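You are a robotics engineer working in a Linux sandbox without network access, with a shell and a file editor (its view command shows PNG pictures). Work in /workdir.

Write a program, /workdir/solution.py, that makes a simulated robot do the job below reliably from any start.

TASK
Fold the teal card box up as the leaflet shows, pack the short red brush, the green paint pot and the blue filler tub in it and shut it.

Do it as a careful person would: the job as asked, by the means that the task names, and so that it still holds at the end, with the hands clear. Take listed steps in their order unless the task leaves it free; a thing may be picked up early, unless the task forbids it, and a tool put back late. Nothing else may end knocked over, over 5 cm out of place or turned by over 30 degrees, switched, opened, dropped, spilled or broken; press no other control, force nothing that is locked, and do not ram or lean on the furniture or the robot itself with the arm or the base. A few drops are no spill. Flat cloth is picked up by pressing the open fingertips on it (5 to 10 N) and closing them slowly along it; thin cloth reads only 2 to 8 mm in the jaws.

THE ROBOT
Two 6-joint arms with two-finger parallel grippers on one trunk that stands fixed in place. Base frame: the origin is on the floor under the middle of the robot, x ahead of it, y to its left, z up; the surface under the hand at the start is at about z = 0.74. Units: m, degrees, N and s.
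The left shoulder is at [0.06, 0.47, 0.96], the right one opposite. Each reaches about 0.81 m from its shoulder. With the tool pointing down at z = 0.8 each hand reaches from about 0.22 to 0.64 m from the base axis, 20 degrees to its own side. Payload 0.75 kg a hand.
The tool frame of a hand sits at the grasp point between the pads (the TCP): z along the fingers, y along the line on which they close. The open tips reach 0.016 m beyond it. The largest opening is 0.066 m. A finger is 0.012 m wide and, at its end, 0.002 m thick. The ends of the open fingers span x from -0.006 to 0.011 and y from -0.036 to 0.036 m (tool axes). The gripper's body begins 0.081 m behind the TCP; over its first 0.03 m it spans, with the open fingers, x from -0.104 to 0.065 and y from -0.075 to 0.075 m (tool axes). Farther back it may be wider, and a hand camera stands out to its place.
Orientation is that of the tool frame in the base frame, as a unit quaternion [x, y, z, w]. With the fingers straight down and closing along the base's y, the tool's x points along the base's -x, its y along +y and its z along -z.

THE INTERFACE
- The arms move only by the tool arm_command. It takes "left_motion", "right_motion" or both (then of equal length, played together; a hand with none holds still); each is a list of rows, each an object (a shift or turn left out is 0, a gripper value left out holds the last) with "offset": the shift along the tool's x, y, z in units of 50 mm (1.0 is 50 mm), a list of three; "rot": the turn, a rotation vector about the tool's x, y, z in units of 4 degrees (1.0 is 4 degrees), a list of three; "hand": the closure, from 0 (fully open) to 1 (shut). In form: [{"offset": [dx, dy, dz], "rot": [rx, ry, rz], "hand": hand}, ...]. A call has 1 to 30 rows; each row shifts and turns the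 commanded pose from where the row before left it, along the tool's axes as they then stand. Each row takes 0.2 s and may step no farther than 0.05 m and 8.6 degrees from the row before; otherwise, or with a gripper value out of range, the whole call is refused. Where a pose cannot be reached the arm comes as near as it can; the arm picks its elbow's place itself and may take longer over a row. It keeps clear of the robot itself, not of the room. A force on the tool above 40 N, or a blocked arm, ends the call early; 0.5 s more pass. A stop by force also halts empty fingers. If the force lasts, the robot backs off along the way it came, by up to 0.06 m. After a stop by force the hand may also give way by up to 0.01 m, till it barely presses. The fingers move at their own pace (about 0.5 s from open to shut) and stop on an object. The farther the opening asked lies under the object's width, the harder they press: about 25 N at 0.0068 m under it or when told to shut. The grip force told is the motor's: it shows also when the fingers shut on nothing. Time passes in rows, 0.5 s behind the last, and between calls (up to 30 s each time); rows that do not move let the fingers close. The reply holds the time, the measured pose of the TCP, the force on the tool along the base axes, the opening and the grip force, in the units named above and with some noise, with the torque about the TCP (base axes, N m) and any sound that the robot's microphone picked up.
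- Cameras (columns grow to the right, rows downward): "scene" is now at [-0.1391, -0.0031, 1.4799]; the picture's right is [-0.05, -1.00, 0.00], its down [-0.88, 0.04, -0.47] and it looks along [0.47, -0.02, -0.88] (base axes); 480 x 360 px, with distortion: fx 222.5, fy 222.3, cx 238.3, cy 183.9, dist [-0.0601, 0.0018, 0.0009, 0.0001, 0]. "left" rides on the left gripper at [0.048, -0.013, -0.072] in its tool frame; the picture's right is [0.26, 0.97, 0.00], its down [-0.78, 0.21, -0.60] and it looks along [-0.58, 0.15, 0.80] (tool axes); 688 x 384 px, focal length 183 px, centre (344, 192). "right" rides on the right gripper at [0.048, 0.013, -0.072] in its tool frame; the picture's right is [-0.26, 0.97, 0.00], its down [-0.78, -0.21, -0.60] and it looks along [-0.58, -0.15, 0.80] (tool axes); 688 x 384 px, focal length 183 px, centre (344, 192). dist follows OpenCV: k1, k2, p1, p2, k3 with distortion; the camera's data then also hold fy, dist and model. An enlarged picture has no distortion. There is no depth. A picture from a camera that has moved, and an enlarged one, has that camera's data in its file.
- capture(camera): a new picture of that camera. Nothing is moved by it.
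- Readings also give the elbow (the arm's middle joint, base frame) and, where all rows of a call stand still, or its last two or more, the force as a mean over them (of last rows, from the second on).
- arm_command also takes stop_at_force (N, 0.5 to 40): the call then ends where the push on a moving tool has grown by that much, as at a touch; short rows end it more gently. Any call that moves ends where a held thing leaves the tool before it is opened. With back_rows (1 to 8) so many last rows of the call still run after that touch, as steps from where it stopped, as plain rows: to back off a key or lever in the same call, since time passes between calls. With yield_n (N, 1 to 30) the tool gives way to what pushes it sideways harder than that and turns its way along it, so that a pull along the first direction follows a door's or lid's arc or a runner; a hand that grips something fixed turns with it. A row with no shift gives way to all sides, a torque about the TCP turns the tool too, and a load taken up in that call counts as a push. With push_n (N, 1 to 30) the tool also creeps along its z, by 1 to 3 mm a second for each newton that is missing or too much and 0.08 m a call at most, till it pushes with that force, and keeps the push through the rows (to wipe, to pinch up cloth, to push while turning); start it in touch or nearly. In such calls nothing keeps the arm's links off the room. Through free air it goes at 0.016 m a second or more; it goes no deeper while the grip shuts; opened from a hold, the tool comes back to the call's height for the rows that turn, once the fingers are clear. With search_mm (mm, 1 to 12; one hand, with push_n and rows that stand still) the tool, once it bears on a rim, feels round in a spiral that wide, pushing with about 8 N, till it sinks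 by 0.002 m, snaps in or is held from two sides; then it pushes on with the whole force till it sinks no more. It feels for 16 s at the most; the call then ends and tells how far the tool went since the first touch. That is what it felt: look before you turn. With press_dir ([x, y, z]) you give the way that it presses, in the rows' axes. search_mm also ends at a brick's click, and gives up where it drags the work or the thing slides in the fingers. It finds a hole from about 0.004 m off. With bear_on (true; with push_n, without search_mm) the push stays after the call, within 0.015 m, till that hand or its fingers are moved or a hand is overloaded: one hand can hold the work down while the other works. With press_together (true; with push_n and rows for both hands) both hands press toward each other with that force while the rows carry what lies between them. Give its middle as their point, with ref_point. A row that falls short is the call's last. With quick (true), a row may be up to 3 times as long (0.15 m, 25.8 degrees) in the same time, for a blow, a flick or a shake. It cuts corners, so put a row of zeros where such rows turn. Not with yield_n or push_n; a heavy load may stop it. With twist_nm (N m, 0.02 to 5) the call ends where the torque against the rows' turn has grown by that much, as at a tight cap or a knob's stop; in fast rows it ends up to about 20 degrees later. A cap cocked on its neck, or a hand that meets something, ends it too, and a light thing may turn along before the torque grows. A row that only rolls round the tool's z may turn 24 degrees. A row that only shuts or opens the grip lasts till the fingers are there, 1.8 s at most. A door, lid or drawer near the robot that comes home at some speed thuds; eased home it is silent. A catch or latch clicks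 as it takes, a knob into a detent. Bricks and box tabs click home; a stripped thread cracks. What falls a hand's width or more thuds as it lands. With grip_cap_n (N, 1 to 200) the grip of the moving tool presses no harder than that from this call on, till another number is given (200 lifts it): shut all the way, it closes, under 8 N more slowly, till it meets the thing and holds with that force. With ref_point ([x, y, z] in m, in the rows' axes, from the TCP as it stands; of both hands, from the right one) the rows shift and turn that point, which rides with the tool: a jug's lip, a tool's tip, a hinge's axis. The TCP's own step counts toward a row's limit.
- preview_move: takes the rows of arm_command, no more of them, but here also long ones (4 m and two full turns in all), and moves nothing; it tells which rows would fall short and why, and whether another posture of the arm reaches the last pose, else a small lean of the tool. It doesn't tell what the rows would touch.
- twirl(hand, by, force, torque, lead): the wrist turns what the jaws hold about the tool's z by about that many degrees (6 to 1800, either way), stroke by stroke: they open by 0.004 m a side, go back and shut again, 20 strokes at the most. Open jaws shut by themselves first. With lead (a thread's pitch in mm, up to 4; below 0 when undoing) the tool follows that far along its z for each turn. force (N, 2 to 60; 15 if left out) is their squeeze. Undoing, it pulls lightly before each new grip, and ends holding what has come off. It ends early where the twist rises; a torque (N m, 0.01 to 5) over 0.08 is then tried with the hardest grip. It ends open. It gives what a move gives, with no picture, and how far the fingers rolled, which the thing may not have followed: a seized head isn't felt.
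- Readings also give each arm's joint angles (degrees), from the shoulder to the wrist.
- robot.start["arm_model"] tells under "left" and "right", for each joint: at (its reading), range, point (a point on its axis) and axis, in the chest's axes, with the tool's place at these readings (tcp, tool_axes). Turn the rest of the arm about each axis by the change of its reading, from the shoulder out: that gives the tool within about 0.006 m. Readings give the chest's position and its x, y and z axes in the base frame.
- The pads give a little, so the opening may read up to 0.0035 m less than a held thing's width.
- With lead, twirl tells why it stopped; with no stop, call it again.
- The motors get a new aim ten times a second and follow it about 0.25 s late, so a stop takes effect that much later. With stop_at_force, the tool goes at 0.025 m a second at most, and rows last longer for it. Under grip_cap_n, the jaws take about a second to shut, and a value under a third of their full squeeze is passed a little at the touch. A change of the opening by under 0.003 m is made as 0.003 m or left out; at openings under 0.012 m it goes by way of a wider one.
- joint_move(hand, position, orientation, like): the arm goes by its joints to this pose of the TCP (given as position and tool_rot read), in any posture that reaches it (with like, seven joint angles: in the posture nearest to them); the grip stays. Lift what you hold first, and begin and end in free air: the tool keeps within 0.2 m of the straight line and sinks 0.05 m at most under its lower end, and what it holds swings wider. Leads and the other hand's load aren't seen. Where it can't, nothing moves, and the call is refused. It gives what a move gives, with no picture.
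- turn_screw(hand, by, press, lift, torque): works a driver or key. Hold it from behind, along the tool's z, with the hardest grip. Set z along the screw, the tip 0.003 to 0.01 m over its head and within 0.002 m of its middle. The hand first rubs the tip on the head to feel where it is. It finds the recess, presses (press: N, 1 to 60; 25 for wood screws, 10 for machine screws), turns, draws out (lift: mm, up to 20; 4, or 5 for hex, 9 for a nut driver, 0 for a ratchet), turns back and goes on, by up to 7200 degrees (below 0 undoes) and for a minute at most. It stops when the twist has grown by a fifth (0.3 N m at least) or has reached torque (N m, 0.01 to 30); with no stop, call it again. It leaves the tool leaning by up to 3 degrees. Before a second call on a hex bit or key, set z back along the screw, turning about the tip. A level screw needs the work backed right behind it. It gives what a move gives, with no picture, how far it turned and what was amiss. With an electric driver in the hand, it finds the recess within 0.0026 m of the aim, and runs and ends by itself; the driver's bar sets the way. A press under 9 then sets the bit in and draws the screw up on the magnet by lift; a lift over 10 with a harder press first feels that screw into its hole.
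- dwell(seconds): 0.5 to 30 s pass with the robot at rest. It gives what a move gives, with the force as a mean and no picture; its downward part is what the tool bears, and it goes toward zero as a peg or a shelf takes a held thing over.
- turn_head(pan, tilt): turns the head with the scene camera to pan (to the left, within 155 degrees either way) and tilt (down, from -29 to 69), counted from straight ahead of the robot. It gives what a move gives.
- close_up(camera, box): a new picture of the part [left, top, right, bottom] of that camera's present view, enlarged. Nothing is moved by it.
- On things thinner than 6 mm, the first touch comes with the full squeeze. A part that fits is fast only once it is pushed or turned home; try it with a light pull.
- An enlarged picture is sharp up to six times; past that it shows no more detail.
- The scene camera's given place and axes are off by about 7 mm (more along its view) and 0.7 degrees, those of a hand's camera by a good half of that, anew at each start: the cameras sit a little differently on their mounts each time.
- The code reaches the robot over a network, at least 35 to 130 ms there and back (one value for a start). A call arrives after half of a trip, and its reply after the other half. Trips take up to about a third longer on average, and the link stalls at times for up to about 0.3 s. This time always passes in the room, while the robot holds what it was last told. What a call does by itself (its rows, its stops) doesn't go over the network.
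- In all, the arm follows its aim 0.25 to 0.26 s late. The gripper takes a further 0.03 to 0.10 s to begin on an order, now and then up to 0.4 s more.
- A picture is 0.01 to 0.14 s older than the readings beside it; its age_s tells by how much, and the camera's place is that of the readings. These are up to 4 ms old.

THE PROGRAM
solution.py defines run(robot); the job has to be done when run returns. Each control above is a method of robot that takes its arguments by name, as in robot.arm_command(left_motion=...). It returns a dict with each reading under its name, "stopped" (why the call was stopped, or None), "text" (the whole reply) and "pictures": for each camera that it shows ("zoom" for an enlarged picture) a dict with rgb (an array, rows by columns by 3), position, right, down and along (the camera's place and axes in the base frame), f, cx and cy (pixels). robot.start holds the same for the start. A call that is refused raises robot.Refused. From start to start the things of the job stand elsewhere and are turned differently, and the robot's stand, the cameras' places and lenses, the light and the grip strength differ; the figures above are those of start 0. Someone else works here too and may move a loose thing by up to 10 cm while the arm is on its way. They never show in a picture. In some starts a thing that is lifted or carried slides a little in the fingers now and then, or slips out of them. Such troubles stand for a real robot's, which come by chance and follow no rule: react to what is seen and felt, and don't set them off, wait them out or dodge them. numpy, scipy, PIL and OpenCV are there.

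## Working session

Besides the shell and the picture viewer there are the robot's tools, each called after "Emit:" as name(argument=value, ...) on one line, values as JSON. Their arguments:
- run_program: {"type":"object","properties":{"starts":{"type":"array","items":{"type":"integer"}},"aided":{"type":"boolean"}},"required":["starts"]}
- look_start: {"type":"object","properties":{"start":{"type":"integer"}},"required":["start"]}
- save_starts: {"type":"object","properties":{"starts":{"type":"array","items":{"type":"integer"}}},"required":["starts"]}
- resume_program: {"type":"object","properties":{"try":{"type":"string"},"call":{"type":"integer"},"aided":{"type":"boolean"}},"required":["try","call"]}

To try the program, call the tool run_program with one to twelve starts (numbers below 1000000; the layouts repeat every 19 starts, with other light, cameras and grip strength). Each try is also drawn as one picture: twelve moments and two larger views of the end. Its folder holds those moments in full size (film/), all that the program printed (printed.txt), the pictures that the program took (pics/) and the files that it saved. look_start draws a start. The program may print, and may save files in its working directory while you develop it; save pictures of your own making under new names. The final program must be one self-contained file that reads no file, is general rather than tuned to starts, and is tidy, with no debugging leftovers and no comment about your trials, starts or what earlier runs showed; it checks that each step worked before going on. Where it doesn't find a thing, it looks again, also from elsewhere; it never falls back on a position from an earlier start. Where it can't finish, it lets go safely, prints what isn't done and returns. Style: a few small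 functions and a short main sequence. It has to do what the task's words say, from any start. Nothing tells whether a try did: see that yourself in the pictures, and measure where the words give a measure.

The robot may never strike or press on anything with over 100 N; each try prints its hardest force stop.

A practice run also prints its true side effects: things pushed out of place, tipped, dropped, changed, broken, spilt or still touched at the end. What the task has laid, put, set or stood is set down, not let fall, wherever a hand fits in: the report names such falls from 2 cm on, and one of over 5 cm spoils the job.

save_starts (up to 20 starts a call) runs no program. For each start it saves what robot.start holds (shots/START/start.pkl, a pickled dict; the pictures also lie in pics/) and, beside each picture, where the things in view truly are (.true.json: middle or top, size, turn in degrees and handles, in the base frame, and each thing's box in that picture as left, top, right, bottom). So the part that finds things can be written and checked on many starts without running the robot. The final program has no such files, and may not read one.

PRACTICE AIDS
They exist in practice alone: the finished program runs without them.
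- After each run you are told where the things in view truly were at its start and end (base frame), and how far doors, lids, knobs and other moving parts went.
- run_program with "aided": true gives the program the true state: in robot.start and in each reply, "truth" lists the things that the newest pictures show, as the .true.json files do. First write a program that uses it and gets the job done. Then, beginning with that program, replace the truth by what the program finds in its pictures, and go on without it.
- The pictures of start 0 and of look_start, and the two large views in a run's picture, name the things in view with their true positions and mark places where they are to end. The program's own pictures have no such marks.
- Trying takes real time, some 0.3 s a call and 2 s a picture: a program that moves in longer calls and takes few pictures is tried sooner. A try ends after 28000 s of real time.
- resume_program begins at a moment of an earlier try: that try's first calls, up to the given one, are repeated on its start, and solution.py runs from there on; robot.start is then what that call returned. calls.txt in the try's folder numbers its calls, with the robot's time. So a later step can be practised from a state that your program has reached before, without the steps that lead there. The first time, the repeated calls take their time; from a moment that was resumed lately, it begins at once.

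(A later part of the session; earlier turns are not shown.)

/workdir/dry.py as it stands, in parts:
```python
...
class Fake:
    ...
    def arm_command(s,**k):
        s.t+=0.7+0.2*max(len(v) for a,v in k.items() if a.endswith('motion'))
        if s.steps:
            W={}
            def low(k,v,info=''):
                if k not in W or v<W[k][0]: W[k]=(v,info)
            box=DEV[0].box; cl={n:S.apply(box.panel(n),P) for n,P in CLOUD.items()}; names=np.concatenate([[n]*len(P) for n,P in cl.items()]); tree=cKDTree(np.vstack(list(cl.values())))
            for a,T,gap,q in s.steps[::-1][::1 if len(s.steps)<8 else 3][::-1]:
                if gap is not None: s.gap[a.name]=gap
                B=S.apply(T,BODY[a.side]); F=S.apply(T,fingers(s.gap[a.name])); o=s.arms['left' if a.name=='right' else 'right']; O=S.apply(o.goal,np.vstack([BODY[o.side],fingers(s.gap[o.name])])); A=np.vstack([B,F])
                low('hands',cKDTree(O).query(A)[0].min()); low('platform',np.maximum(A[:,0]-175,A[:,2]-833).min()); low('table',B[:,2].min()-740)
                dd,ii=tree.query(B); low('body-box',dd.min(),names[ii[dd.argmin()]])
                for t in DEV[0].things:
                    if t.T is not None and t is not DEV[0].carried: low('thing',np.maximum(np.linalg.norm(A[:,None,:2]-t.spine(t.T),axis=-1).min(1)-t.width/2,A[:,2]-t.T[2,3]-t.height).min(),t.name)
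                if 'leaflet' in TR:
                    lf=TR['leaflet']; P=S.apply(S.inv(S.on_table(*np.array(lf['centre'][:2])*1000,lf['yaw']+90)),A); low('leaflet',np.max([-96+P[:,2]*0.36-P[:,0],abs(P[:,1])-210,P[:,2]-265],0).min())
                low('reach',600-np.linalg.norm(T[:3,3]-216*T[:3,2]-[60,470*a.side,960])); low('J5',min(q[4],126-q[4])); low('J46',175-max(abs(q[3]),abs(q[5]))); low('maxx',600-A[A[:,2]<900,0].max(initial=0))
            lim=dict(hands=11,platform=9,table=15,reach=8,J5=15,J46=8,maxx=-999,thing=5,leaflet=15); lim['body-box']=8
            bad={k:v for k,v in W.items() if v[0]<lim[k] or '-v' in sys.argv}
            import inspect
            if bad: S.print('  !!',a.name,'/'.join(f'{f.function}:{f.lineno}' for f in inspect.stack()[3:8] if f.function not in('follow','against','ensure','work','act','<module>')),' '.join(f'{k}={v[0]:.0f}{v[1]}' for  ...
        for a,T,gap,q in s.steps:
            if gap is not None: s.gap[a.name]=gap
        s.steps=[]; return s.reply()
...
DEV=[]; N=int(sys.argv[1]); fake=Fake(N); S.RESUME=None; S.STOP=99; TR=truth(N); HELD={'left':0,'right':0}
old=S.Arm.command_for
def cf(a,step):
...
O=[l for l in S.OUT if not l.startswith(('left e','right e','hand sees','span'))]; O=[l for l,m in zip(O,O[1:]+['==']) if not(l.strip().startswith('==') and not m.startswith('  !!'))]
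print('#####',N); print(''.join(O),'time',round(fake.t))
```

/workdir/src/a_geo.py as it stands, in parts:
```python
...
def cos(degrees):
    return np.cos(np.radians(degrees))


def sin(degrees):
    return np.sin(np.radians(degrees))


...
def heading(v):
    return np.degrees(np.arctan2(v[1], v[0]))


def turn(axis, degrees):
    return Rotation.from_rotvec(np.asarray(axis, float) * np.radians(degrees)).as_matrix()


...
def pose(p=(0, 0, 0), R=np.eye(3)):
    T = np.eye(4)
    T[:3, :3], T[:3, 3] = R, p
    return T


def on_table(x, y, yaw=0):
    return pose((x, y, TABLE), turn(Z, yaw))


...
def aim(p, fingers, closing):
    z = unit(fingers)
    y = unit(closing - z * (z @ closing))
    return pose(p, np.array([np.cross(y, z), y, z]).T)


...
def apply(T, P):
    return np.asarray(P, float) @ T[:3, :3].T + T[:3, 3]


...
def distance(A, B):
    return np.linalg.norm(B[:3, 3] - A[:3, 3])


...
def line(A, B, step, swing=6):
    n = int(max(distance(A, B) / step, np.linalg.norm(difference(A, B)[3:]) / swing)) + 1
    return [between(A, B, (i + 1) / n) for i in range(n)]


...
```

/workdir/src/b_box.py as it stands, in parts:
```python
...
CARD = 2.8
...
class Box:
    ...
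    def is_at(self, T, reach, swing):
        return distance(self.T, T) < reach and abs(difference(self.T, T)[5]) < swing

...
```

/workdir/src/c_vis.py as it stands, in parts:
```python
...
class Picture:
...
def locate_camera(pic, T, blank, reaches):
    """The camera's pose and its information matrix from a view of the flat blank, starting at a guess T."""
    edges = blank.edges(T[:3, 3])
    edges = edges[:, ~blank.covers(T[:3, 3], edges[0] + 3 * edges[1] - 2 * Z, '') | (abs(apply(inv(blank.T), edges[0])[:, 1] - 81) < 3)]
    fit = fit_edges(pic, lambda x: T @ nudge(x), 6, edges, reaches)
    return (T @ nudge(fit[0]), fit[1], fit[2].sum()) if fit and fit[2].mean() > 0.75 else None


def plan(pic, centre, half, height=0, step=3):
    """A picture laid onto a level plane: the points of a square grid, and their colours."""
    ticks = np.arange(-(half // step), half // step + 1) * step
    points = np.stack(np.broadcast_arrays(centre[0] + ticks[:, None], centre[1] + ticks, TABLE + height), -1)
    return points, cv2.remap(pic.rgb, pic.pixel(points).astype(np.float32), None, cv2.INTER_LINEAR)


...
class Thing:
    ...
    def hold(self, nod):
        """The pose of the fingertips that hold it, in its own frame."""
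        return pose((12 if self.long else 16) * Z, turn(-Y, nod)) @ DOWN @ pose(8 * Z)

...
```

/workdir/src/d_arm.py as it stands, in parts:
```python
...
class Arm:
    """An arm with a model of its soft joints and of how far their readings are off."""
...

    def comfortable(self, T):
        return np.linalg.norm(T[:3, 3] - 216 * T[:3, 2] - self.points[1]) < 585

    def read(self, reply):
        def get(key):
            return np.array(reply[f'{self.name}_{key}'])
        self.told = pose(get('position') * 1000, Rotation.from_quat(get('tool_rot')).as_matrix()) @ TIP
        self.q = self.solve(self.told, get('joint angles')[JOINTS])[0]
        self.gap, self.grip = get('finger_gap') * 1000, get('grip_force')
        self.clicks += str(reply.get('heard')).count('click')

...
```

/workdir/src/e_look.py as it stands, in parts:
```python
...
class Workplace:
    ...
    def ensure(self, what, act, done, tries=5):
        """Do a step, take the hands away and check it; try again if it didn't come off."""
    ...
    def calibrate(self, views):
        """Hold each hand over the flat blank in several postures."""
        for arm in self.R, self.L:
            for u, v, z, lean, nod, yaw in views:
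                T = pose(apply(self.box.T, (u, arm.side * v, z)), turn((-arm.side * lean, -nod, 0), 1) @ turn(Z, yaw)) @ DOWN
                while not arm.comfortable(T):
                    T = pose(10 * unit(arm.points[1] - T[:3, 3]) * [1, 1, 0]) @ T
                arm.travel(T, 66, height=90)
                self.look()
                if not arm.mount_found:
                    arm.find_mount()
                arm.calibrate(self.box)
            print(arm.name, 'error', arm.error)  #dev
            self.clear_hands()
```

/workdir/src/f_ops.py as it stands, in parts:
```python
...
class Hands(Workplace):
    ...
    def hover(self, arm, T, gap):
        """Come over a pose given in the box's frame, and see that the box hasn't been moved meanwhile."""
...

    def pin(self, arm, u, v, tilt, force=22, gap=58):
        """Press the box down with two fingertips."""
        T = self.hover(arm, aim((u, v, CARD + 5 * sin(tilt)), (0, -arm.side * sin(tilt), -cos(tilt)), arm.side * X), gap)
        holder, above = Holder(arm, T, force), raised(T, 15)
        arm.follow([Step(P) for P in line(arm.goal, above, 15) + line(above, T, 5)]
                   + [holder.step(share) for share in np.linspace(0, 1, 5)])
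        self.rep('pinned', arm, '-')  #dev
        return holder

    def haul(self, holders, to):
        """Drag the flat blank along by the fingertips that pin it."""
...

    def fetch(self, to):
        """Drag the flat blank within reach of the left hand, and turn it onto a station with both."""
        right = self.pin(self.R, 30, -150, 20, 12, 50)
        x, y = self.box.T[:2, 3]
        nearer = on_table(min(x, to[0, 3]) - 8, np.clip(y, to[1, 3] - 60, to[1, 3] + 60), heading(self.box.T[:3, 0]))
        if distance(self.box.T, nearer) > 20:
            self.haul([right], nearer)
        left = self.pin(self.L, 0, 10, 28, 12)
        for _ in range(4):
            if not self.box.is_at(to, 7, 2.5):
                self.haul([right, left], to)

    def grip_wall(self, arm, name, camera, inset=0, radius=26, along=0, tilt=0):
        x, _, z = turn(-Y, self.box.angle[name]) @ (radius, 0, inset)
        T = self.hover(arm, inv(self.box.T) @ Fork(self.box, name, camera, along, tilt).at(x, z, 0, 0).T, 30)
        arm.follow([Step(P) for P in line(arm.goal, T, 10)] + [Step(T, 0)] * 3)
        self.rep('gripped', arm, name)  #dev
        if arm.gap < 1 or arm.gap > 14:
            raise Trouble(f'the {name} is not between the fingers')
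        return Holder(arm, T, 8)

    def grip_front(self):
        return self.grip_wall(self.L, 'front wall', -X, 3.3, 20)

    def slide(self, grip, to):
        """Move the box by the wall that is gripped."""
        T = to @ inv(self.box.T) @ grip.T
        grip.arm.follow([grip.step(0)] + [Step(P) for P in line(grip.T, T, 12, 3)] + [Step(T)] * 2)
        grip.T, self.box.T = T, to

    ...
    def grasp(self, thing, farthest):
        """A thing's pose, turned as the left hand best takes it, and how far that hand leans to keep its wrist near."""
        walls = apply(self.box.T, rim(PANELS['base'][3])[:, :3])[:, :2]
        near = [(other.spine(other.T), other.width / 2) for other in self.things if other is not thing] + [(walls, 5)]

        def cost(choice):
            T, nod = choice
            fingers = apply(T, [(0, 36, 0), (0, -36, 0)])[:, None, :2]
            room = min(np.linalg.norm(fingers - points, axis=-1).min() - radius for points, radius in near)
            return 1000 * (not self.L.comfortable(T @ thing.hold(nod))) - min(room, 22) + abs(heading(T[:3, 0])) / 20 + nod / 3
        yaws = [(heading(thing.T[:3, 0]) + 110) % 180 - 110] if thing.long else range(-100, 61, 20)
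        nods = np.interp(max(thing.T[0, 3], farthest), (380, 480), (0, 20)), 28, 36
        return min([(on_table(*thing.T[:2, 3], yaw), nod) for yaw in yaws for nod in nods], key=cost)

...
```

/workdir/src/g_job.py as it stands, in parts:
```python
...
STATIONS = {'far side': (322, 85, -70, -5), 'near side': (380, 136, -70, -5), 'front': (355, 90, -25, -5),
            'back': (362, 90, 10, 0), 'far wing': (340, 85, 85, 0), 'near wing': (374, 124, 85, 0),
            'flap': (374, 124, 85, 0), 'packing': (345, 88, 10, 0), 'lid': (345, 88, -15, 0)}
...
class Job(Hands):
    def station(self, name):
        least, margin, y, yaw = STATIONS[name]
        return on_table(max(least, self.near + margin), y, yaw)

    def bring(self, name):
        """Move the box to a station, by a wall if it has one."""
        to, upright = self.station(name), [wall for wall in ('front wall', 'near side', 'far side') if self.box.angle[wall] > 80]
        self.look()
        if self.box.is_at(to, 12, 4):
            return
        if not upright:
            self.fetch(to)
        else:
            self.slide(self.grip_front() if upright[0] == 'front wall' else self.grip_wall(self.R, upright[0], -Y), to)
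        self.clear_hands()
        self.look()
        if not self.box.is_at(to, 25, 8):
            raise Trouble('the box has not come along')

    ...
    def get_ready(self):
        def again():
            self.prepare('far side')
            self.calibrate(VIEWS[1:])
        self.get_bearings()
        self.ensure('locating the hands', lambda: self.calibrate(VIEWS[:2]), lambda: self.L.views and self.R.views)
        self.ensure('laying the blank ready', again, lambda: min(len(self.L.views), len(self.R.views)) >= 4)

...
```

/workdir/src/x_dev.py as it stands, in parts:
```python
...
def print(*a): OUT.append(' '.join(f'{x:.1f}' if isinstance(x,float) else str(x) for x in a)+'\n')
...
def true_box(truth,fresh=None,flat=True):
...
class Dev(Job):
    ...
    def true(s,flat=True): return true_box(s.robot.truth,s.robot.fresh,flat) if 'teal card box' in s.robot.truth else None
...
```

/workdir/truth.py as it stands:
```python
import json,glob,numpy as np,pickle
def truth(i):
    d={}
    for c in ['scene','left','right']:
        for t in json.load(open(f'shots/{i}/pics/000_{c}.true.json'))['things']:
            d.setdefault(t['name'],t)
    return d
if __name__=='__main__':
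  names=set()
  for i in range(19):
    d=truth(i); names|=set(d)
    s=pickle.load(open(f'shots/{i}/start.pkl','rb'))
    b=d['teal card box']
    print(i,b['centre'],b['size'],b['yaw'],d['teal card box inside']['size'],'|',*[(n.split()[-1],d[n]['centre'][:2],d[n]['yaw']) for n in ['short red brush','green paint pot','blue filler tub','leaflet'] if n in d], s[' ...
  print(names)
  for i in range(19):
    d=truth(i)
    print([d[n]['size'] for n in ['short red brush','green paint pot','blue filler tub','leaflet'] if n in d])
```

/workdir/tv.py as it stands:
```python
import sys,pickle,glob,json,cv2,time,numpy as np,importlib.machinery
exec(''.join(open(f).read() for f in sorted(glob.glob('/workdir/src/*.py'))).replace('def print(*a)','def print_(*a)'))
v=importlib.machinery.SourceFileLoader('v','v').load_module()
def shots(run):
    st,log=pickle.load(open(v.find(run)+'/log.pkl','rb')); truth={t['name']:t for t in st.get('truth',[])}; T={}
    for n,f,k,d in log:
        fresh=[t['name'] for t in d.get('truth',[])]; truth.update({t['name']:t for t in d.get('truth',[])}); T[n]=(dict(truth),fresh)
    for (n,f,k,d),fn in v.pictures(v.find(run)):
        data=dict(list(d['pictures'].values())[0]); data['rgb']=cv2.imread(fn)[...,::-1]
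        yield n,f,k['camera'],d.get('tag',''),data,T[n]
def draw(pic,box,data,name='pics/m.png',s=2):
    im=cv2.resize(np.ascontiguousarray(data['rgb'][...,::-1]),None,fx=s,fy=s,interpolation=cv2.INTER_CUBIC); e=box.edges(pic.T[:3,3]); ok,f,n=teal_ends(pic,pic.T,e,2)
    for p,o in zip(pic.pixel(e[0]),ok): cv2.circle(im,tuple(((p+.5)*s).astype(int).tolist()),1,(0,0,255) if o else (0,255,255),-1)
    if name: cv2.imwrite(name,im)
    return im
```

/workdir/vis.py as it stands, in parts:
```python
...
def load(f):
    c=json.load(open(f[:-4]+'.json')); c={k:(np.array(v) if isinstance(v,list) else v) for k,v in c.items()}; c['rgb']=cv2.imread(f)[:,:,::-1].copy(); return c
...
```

View /workdir/pics/m.png

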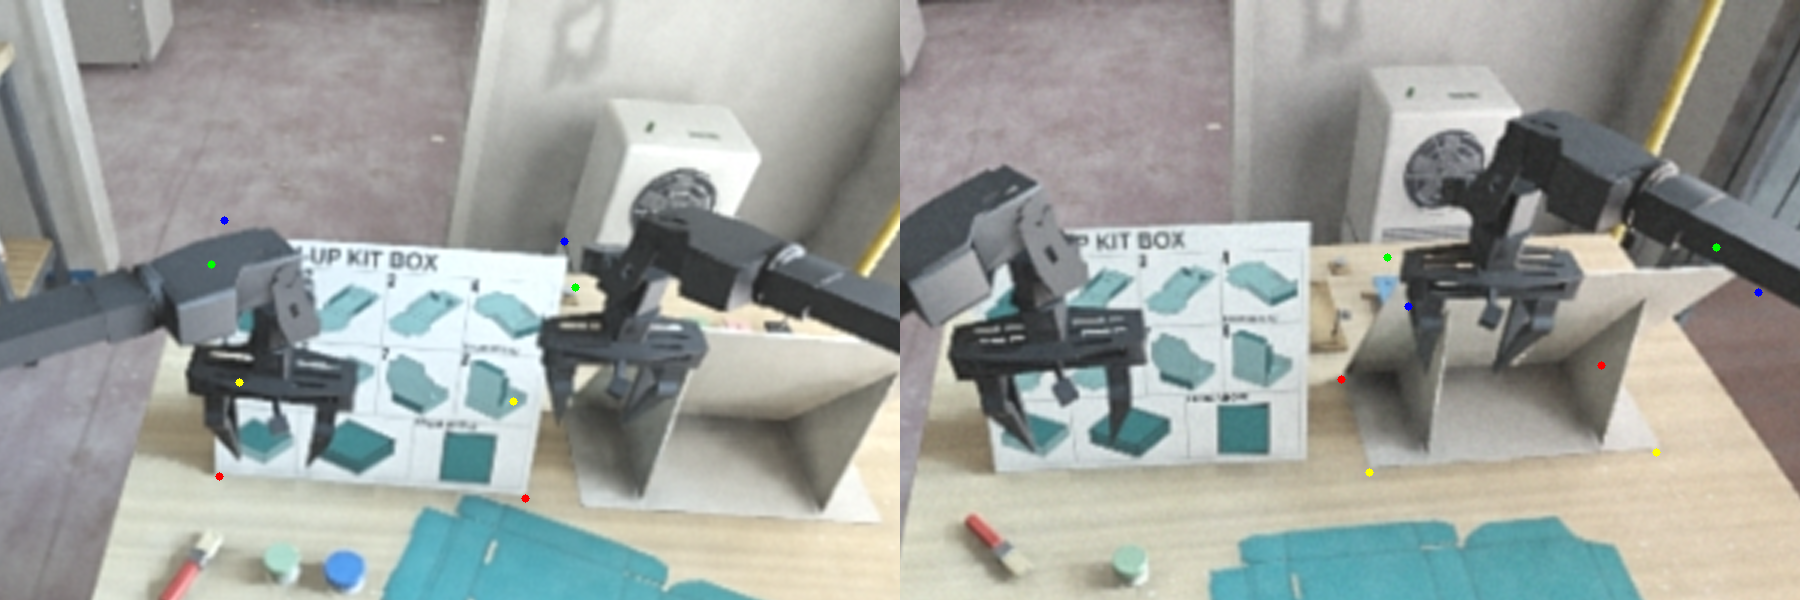

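```bash
cd /workdir && python3 - <<'E'
import json,glob,pickle
L={}
for i in range(59):
    for f in glob.glob(f'shots/{i}/pics/*.true.json'):
        for t in json.load(open(f))['things']:
            if t['name']=='leaflet': L.setdefault(i%19,{})[t['yaw']>0]=(round(t['centre'][0]*1000),round(t['centre'][1]*1000),t['yaw'])
for k in sorted(L): print(k,L[k])
pickle.dump(L,open('stands.pkl','wb'))
E
cat > /tmp/l.py <<'E'
exec(open('tv.py').read())
from truth import truth
ims=[]
for i in (17,36,55,5):
    st=pickle.load(open(f'shots/{i}/start.pkl','rb')); tr=truth(i); data=st['pictures']['scene']; pic=Picture(data); fit=locate_camera(pic,pic.T,true_box(tr),(8,5,3,2,2)); pic.T=fit[0]
    P,rgb=plan(pic,(550,-200),450,0,2); im=np.ascontiguousarray(rgb[::-1,::-1,::-1]).astype(np.uint8)
    for x in range(200,1000,100): cv2.line(im,(0,(1000-x)//2),(450,(1000-x)//2),(0,0,255) if x==500 else (90,90,90))
    for y in range(-600,300,100): cv2.line(im,((250-y)//2,0),((250-y)//2,450),(0,0,255) if y==0 else (90,90,90))
    ims.append(im[:400])
cv2.imwrite('pics/m.png',np.hstack(ims))
E
python3 /tmp/l.py
```

```text
0 {False: (644, 89, -90.0)}
2 {False: (651, 3, -98.0), True: (626, -480, 90.0)}
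3 {False: (743, 87, -82.0)}
4 {False: (629, 122, -81.0)}
5 {False: (606, -36, -91.0)}
6 {False: (693, 2, -86.0)}
7 {False: (619, 25, -87.0)}
8 {False: (694, 202, -88.0)}
9 {False: (592, -37, -91.0)}
11 {False: (621, 101, -85.0)}
13 {False: (628, 66, -84.0)}
14 {False: (703, 71, -88.0)}
15 {True: (626, -480, 90.0), False: (658, 19, -93.0)}
16 {False: (644, 6, -85.0)}
17 {False: (592, 241, -86.0)}
18 {False: (633, 82, -88.0)}
```

View /workdir/pics/m.png

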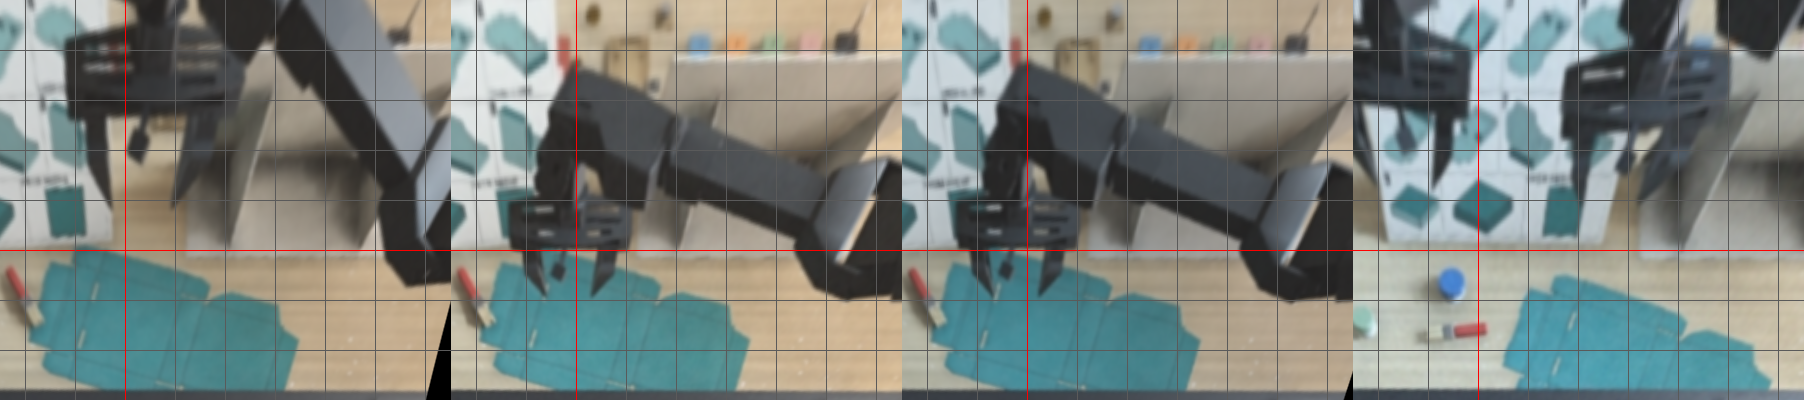

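```bash
cd /workdir && python3 - <<'E'
def sub(f,a,b):
    s=open(f).read(); assert a in s,(f,a); open(f,'w').write(s.replace(a,b))
s=open('dry.py').read(); a=s.index("                if 'leaflet' in TR:"); b=s.index("                low('reach',")
s=s[:a]+"                dd,ii=STAND.query(A); low('leaflet',dd.min(),str(STAND.data[ii[dd.argmin()]].round()))\n"+s[b:]
s=s.replace("old=S.Arm.command_for","""def stand(x,y,yaw):
    P=[(-85+150*t,v,265*t) for t in np.linspace(0,1,50) for v in np.linspace(-210,210,70)]+[(-85+a*162+b*107,v,195*b) for a in np.linspace(0,1,25) for b in np.linspace(0,1-a,25) for v in(-120,120)]+[(u,v,2) for u in np.linspace(-96,96,20) for v in np.linspace(-210,210,60)]
    return S.apply(S.on_table(x,y,yaw+90),P)
LF=pickle.load(open('stands.pkl','rb')).get(N%19,{}).get(False,(700,50,-90))
STAND=cKDTree(np.vstack([stand(*LF),stand(*{17:(582,-330),5:(580,-530),9:(578,-530),4:(626,-360)}.get(N%19,(LF[0]-20,-450)),90)]))
old=S.Arm.command_for""")
s=s.replace("platform=9","platform=5").replace("leaflet=15","leaflet=14").replace("J5=15","J5=13")
s=s.replace("print('#####',N); print(''.join(O),'time',round(fake.t))","print('#####',N); print(''.join(l for l in dict.fromkeys(O) if '-c' in sys.argv or not l.startswith(('   carry','edges')))[:2500],'time',round(fake.t))")
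open('dry.py','w').write(s)

sub('src/d_arm.py','''    def comfortable(self, T):
        return np.linalg.norm(T[:3, 3] - 216 * T[:3, 2] - self.points[1]) < 585
''','''    def overreach(self, T):
        """How much farther from the shoulder than is good a pose puts the wrist."""
        return max(0, np.linalg.norm(T[:3, 3] - 216 * T[:3, 2] - self.points[1]) - 580)
''')
sub('src/e_look.py',"while not arm.comfortable(T):","while arm.overreach(T):")
sub('src/f_ops.py',"return 1000 * (not self.L.comfortable(T @ thing.hold(nod))) - min","return 5 * self.L.overreach(T @ thing.hold(nod)) - min")
sub('src/f_ops.py',"(0, 20)), 28, 36\n","(0, 20)), 28, 38\n")
sub('src/f_ops.py','''    def pin(self, arm, u, v, tilt, force=22, gap=58):
        """Press the box down with two fingertips."""
        T = self.hover(arm, aim((u, v, CARD + 5 * sin(tilt)), (0, -arm.side * sin(tilt), -cos(tilt)), arm.side * X), gap)
''','''    def pin(self, arm, u, v, tilt, force=22, gap=58, swing=0):
        """Press the box down with two fingertips."""
        hand = aim((0, 0, CARD + 5 * sin(tilt)), (0, -arm.side * sin(tilt), -cos(tilt)), arm.side * X)
        T = self.hover(arm, pose((u, v, 0), turn(Z, swing)) @ hand, gap)
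''')
s=open('src/f_ops.py').read(); a=s.index("    def fetch("); b=s.index("    def grip_wall(")
s=s[:a]+'''    def fetch(self, to):
        """Drag the blank to a station: the right hand brings it near, and it takes both to turn it."""
        (x, y), yaw, holders = self.box.T[:2, 3], heading(self.box.T[:3, 0]), []
        if abs(y - to[1, 3]) > 30 or not self.box.is_at(to, 80, 3):
            holders.append(self.pin(self.R, 30, -150, 10, 12, 50, -yaw))
            nearer = on_table(min(x, to[0, 3]) - 8, np.clip(y, to[1, 3] - 60, to[1, 3] + 60), yaw)
            if distance(self.box.T, nearer) > 20:
                self.haul(holders, nearer)
        holders.append(self.pin(self.L, 0, 10, 33, 12, 58, -yaw))
        for _ in range(4):
            if not self.box.is_at(to, 7, 2 if len(holders) > 1 else 4):
                self.haul(holders, to)

'''+s[b:]
open('src/f_ops.py','w').write(s)
sub('src/g_job.py','''        to, upright = self.station(name), [wall for wall in ('front wall', 'near side', 'far side') if self.box.angle[wall] > 80]
''','''        to = self.station(name)
''')
sub('src/g_job.py','''        if not upright:
            self.fetch(to)
        else:
            self.slide(self.grip_front() if upright[0] == 'front wall' else self.grip_wall(self.R, upright[0], -Y), to)
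''','''        if self.box.angle['front wall'] > 80:
            self.slide(self.grip_front(), to)
        elif self.box.angle['near side'] > 80:
            self.slide(self.grip_wall(self.R, 'near side', -Y), to)
        else:
            self.fetch(to)
''')
sub('src/g_job.py',"'far wing': (340, 85, 85, 0)","'far wing': (330, 85, 85, 0)")
sub('src/g_job.py',"""        self.ensure('laying the blank ready', again,""","""        self.ensure('laying the blank ready', again,""")
E
./mk 99 && time (echo 1 3 4 5 9 12 16 17 | tr ' ' '\n' | OMP_NUM_THREADS=1 xargs -P2 -I{} sh -c './dry.py {} > /tmp/dry{}.txt 2>&1'); for i in 1 3 4 5 9 12 16 17; do cat /tmp/dry$i.txt; done | cut -c1-150
```

```text
##### 1
putting the green pot aside: there is no room for the green pot
laying the blank ready: putting the green pot aside
t):
  File "/workdir/./dry.py", line 93, in <module>
    try: S.work(d)
         ~~~~~~^^^
  File "/workdir/solution.py", line 1351, in work
    job.get_ready()
    ~~~~~~~~~~~~~^^
  File "/workdir/solution.py", line 1252, in get_ready
    self.ensure('laying the blank ready', again, lambda: min(len(self.L.views), len(self.R.views)) >= 4)
    ~~~~~~~~~~~^^^^^^^^^^^^^^^^^^^^^^^^^^^^^^^^^^^^^^^^^^^^^^^^^^^^^^^^^^^^^^^^^^^^^^^^^^^^^^^^^^^^^^^^^
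  File "/workdir/solution.py", line 1432, in ensure
    try: Job.ensure(s,what,act,done,tries)
         ~~~~~~~~~~^^^^^^^^^^^^^^^^^^^^^^^
  File "/workdir/solution.py", line 713, in ensure
    raise Trouble(what)
solution.Trouble: laying the blank ready

 time 296
##### 3
  !! left carry:1157/carry:87 J5=13 q [ 37.  16. 142. -66.  13. 101.]
  !! left carry:1160/carry:87 J5=13 q [ 37.   4. 141. -34.  21.  67.]
  !! left haul:877/fetch:893/bring:1200/prepare:1244/again:1248 hands=3 q [ 57.  49.  78.  16.  21. -24.]
folding the near wing up: the left hand cannot reach [ 431. -113.  802.]
aceback (most recent call last):
  File "/workdir/./dry.py", line 93, in <module>
    try: S.work(d)
         ~~~~~~^^^
  File "/workdir/solution.py", line 1358, in work
    job.fold(name)
    ~~~~~~~~^^^^^^
  File "/workdir/solution.py", line 1270, in fold
    self.ensure(f'folding the {name} up', act, lambda: self.inspect(*family(name)) >= least)
    ~~~~~~~~~~~^^^^^^^^^^^^^^^^^^^^^^^^^^^^^^^^^^^^^^^^^^^^^^^^^^^^^^^^^^^^^^^^^^^^^^^^^^^^^
  File "/workdir/solution.py", line 1432, in ensure
    try: Job.ensure(s,what,act,done,tries)
         ~~~~~~~~~~^^^^^^^^^^^^^^^^^^^^^^^
  File "/workdir/solution.py", line 713, in ensure
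    raise Trouble(what)
solution.Trouble: folding the near wing up

 time 545
##### 4
  !! left go:575/carry:1145/carry:87 thing=-7green pot q [ 35.  19. 133.   0.  28.   7.]
== 16 shutting the lid t 736.2
  !! right travel:588/swing_lid:1061 leaflet=11[ 561. -442. 1005.] q [ 2. 36. 96. 47. 83. 61.]
  !! left swing_lid:1062 leaflet=11[ 561. -205. 1005.] q [ 42.  45.  81.  36.  39. 106.]
 time 827
##### 5
== 16 shutting the lid t 770.8
  !! right travel:588/swing_lid:1061 leaflet=1[ 518. -436. 1000.] q [ 2. 36. 96. 47. 83. 61.]
  !! left swing_lid:1062 leaflet=1[ 527. -411.  983.] q [ 41.  45.  81.  36.  39. 106.]
  !! right clear_hands:698/shut:1347 leaflet=2[ 518. -320. 1000.] q [ 12. -16. 130.   0.  67.  12.]
 time 862
##### 9
== 16 shutting the lid t 771.2
  !! right travel:588/swing_lid:1061 leaflet=1[ 534. -478.  967.] q [ 2. 36. 96. 47. 83. 61.]
  !! left swing_lid:1062 leaflet=1[ 531. -357.  973.] q [ 42.  44.  81.  36.  39. 106.]
  !! right clear_hands:698/shut:1347 leaflet=2[ 516. -320. 1000.] q [ 12. -16. 130.   0.  67.  12.]
 time 862
##### 12
 time 859
##### 16
  !! left haul:877/fetch:893/bring:1200/prepare:1244/again:1248 hands=8 q [64. 45. 87. -4. 15.  6.]
== 16 shutting the lid t 771.6
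  !! right travel:588/swing_lid:1061 leaflet=9[ 559. -441. 1005.] q [ 2. 36. 96. 47. 83. 61.]
  !! left swing_lid:1062 leaflet=9[ 559. -374. 1005.] q [ 42.  45.  81.  36.  39. 106.]
 time 863
##### 17
  !! right clear_hands:698/bearings:78/get_ready:1250 reach=5 q [ 12. -16. 130.   0.  67.  12.]
  !! left haul:877/fetch:893/bring:1200/prepare:1244/again:1248 hands=5 q [ 60.  46.  86.  32.  20. -47.]
== 3 folding the far side up t 110.2
  !! right go:575/sweep:953 leaflet=10[ 517. -193. 1005.] q [ 34.  37.  84.  27.  67. -61.]
== 8 folding the back ears in t 389.9
  !! right travel:588/fold_ear:970 leaflet=6[ 535. -150.  973.] q [ 42.  50.  70.  17.  55. -57.]
== 9 folding the far wing up t 456.5
  !! right go:575/sweep:953 leaflet=7[ 517. -223. 1005.] q [ 30.  35.  88.  24.  63. -70.]
  !! right clear_hands:698/fold:1270 leaflet=13[ 523. -248.  994.] q [ 12. -16. 130.   0.  67.  12.]
  !! left go:575/carry:1145/carry:87 thing=-4green pot q [ 35.  28. 114.   0.  38.  35.]
== 16 shutting the lid t 738.0
  !! right travel:588/swing_lid:1061 leaflet=1[ 517. -455. 1005.] q [ 2. 36. 96. 47. 83. 61.]
  !! left swing_lid:1062 leaflet=1[ 532. -169.  978.] q [ 42.  44.  81.  36.  39. 106.]
  !! right press_lid:1051/tuck_wings:1075 leaflet=1[ 517. -132. 1005.] q [36. 42. 76. 52. 68. 94.]
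  !! right press_lid:1051/tuck_wings:1082 leaflet=2[ 529. -126.  983.] q [ 38.  52.  61.  47.  70. 102.]
  !! right press_lid:1051/tuck_flap:1097 leaflet=2[ 526. -132.  989.] q [ 39.  55.  59.  47.  69. 102.]
  !! right press_lid:1051/tuck_flap:1102 leaflet=2[ 535. -132.  973.] q [ 39.  56.  58.  47.  69. 102.]
  !! right press_lid:1051/tuck_flap:1104 leaflet=5[ 538. -120.  967.] q [ 39.  58.  57.  47.  68. 101.]
  !! right press_lid:1051/tuck_flap:1106 leaflet=2[ 541. -120.  962.] q [ 39.  58.  56.  47.  70. 103.]
  !! right go:575/tuck_flap:1107 leaflet=1[ 517. -150. 1005.] q [33. 44. 70. 46. 72. 99.]
  !! right clear_hands:697/shut:1347 leaflet=1[ 535. -126.  973.] q [ 30.  42.  68.  44.  78. 100.]
  !! right clear_hands:698/shut:1347 leaflet=1[ 529. -193.  983.] q [ 12. -16. 130.   0.  67.  12.]
 time 829
real	3m36.449s
user	6m53.090s
sys	0m0.604s
```

```bash
cd /workdir && ls && wc -l src/* && cat mk && cat src/a_geo.py src/b_box.py
```

```text
C0.pkl
__pycache__
an1.py
an10.py
an11.py
an2.py
an3.py
an4.py
an5.py
an6.py
an7.py
an8.py
an9.py
dev.py
dry.py
ev1.py
ev2.py
ev3.py
ev4.py
ev5.py
exp
geo.py
kin.py
lib.py
mk
mont.py
o
old
pics
rect.py
runs
shots
solution.py
src
srch.py
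stands.pkl
start0
top.py
truth.py
tv.py
v
vis.py
  110 src/a_geo.py
  114 src/b_box.py
  221 src/c_vis.py
  238 src/d_arm.py
  114 src/e_look.py
  367 src/f_ops.py
  205 src/g_job.py
  103 src/x_dev.py
 1472 total
#!/usr/bin/env python3
# mk STOP [runprefix stage]  |  mk final
import sys,glob,base64,zlib,pickle,py_compile,re
files=sorted(glob.glob('/workdir/src/*.py'))
if sys.argv[1]=='final':
    s=''.join(l for f in files if 'x_dev' not in f for l in open(f) if not l.rstrip().endswith('#dev')); s=re.sub(r'\n{4,}','\n\n\n',s)
else:
    s=''.join(open(f).read() for f in files); r=None
    if len(sys.argv)>2:
        f=sorted(glob.glob(f'/workdir/runs/{sys.argv[2]}*/ck_{sys.argv[3]}.pkl'))[-1]; b=open(f,'rb').read(); r=base64.b64encode(zlib.compress(b)).decode(); print(f.split('/')[-2],'call',pickle.loads(b)['n'])
    s+=f'\nSTOP={int(sys.argv[1])}\nRESUME={r!r}\n'
open('/workdir/solution.py','w').write(s); py_compile.compile('/workdir/solution.py',doraise=True)
import cv2
import numpy as np
from scipy.ndimage import map_coordinates
from scipy.optimize import least_squares
from scipy.spatial import ConvexHull
from scipy.spatial.transform import Rotation


class Trouble(Exception):
    """A move or a step did not come off."""


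# ---------------------------------------------------------------- geometry (mm, degrees)

TABLE = 740.0
X, Y, Z = np.eye(3)


def cos(degrees):
    return np.cos(np.radians(degrees))


def sin(degrees):
    return np.sin(np.radians(degrees))


def unit(v):
    return np.asarray(v, float) / np.linalg.norm(v, axis=-1, keepdims=True)


def heading(v):
    return np.degrees(np.arctan2(v[1], v[0]))


def turn(axis, degrees):
    return Rotation.from_rotvec(np.asarray(axis, float) * np.radians(degrees)).as_matrix()


def rotvec(R):
    return Rotation.from_matrix(R).as_rotvec(degrees=True)


def orthonormal(R):
    U, _, V = np.linalg.svd(R)
    return U @ V


def pose(p=(0, 0, 0), R=np.eye(3)):
    T = np.eye(4)
    T[:3, :3], T[:3, 3] = R, p
    return T


def on_table(x, y, yaw=0):
    return pose((x, y, TABLE), turn(Z, yaw))


def about(point, axis, degrees):
    R = turn(axis, degrees)
    return pose(point - R @ np.asarray(point, float), R)


def aim(p, fingers, closing):
    z = unit(fingers)
    y = unit(closing - z * (z @ closing))
    return pose(p, np.array([np.cross(y, z), y, z]).T)


def inv(T):
    return pose(-T[:3, :3].T @ T[:3, 3], T[:3, :3].T)


def apply(T, P):
    return np.asarray(P, float) @ T[:3, :3].T + T[:3, 3]


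def nudge(x):
    return pose(x[:3], turn(x[3:6], 1))


def raised(T, height):
    return pose(height * Z) @ T


def difference(A, B):
    return np.r_[B[:3, 3] - A[:3, 3], rotvec(B[:3, :3] @ A[:3, :3].T)]


def distance(A, B):
    return np.linalg.norm(B[:3, 3] - A[:3, 3])


def between(A, B, t):
    d = difference(A, B) * t
    return pose(A[:3, 3] + d[:3], turn(d[3:], 1) @ A[:3, :3])


def line(A, B, step, swing=6):
    n = int(max(distance(A, B) / step, np.linalg.norm(difference(A, B)[3:]) / swing)) + 1
    return [between(A, B, (i + 1) / n) for i in range(n)]


def keyed(*keys):
    """Rows of numbers running evenly from key to key; each key but the first begins with its count of rows."""
    rows = [np.array(keys[0], float)]
    for count, *key in keys[1:]:
        rows += list(np.linspace(rows[-1], key, count + 1)[1:])
    return rows


# ---------------------------------------------------------------- the box

CARD = 2.8
FAR, NEAR = 'far', 'near'


def panels():
    """Each panel's parent, a point on its crease, the way it extends from there, and its outline in the flat blank."""
    def mirrored(half):
        return half + [(-u, v) for u, v in half[::-1]]

    table = {
        'base': (None, None, None, mirrored([(86.5, 86.5), (86.5, -86.5)])),
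        'front wall': ('base', (0, 86.5), (0, 1), mirrored([(88, 131.8), (88, 86.5)])),
        'wall top': ('front wall', (0, 131.8), (0, 1), mirrored([(84, 138.5), (84, 131.8)])),
        'inner wall': ('wall top', (0, 138.5), (0, 1), mirrored(
            [(29.5, 183.5), (31, 186.5), (63.5, 186.5), (65, 183.5), (81.3, 183.5), (84, 138.5)])),
        'back wall': ('base', (0, -86.5), (0, -1), mirrored([(86, -86.5), (86, -131.4)])),
        'lid': ('back wall', (0, -131.4), (0, -1), mirrored([(82.2, -131.4), (82.2, -295)])),
        'flap': ('lid', (0, -295), (0, -1), mirrored([(77, -295), (65.2, -331.5)]))}
    for where, s in (FAR, 1), (NEAR, -1):
        for name, parent, (u, v), (du, dv), outline in [
                ('side', 'base', (86.5, 0), (1, 0), [(86.5, 85), (131.7, 85), (131.7, -84.5), (86.5, -84.5)]),
                ('front ear', f'{where} side', (86.5, 83.3), (0, 1),
                 [(89.5, 144), (120, 144), (130, 124), (130, 83.3), (89.5, 83.3)]),
                ('back ear', f'{where} side', (86.5, -83), (0, -1),
                 [(89.5, -83), (130, -83), (130, -117), (120, -136), (89.5, -136)]),
                ('wing', 'lid', (81.9, -213), (1, 0),
                 [(81.9, -138), (95, -143.5), (105, -156), (118.6, -179), (118.6, -274), (81.9, -288)])]:
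            table[f'{where} {name}'] = parent, (s * u, v), (s * du, dv), [(s * a, b) for a, b in outline][::s]
    return table


PANELS = panels()
SLOTS = [[(30, 83.3), (30, 79), (65.5, 79), (65.5, 83.3)][::-1], [(-30, 83.3), (-30, 79), (-65.5, 79), (-65.5, 83.3)]]


def rim(outline, hole=False):
    """Points along an outline of the flat blank, each with the direction that leads off the card."""
    corners, points = np.array(outline, float), []
    sense = np.sign(cv2.contourArea(corners.astype(np.float32), True)) * (-1 if hole else 1)
    for a, b in zip(corners, np.roll(corners, -1, 0)):
        t = unit(b - a)
        points += [[*(a + t * s), 0, sense * t[1], -sense * t[0], 0] for s in np.arange(3, np.linalg.norm(b - a) - 2.9, 3)]
    return np.array(points)


RIMS = {name: rim(panel[3]) for name, panel in PANELS.items()}
RIMS['base'] = np.vstack([rim(slot, True) for slot in SLOTS])
HULLS = {name: ConvexHull(panel[3]).equations for name, panel in PANELS.items()}


def family(name):
    return [name] + [member for child, panel in PANELS.items() if panel[0] == name for member in family(child)]


def extent(name):
    """How far a panel reaches from its crease."""
    _, point, way, outline = PANELS[name]
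    return ((np.array(outline) - point) @ way).max()


class Box:
    """Where the box stands and how far each crease is bent."""

    def __init__(self, T):
        self.T, self.angle = T, dict.fromkeys(list(PANELS)[1:], 0.0)

    def is_at(self, T, reach, swing):
        return distance(self.T, T) < reach and abs(difference(self.T, T)[5]) < swing

    @staticmethod
    def flat_crease(name):
        _, point, way, _ = PANELS[name]
        return pose((*point, CARD / 2), np.array([[*way, 0], [-way[1], way[0], 0], Z]).T)

    def crease(self, name):
        """Frame on the crease: x toward the unbent panel, z to the inside of the box."""
        return self.panel(PANELS[name][0]) @ self.flat_crease(name)

    def panel(self, name):
        if name == 'base':
            return self.T
        return self.crease(name) @ pose(R=turn(-Y, self.angle[name])) @ inv(self.flat_crease(name))

    def face(self, name, eye):
        """The frame of that face of a panel which is turned to the eye."""
        T = self.panel(name)
        return T @ pose(CARD * (apply(inv(T), eye)[2] > 0) * Z)

    def outlines(self, eye):
        return [apply(self.face(name, eye), [(u, v, 0) for u, v in panel[3]]) for name, panel in PANELS.items()]

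    def covers(self, eye, P, own):
        """Whether a panel other than a point's own lies between the eye and the point."""
        hit = np.zeros(len(P), bool)
        for name, hull in HULLS.items():
            back = inv(self.panel(name))
            start, ends = apply(back, eye) - CARD / 2 * Z, apply(back, P) - CARD / 2 * Z
            share = start[2] / (start[2] - ends[:, 2] + 1e-9)
            through = (start + share[:, None] * (ends - start))[:, :2]
            hit |= (own != name) & (share > 0) & (share < 1) & ((through @ hull[:, :2].T + hull[:, 2]).max(1) < 0)
        return hit

    def edges(self, eye, names=tuple(PANELS), cut=False):
        """Visible points where the teal faces end, or on the brown cut, with the ways off the card and along it."""
        parts, own = [], []
        for name in names:
            T, points = self.panel(name) @ pose(CARD / 2 * Z) if cut else self.face(name, eye), RIMS[name]
            parts.append([apply(T, points[:, :3]), points[:, 3:] @ T[:3, :3].T, np.cross(points[:, 3:], Z) @ T[:3, :3].T])
            own += [name] * len(points)
        edges = np.concatenate(parts, 1)
        return edges[:, ~self.covers(eye, edges[0], np.array(own))]
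```

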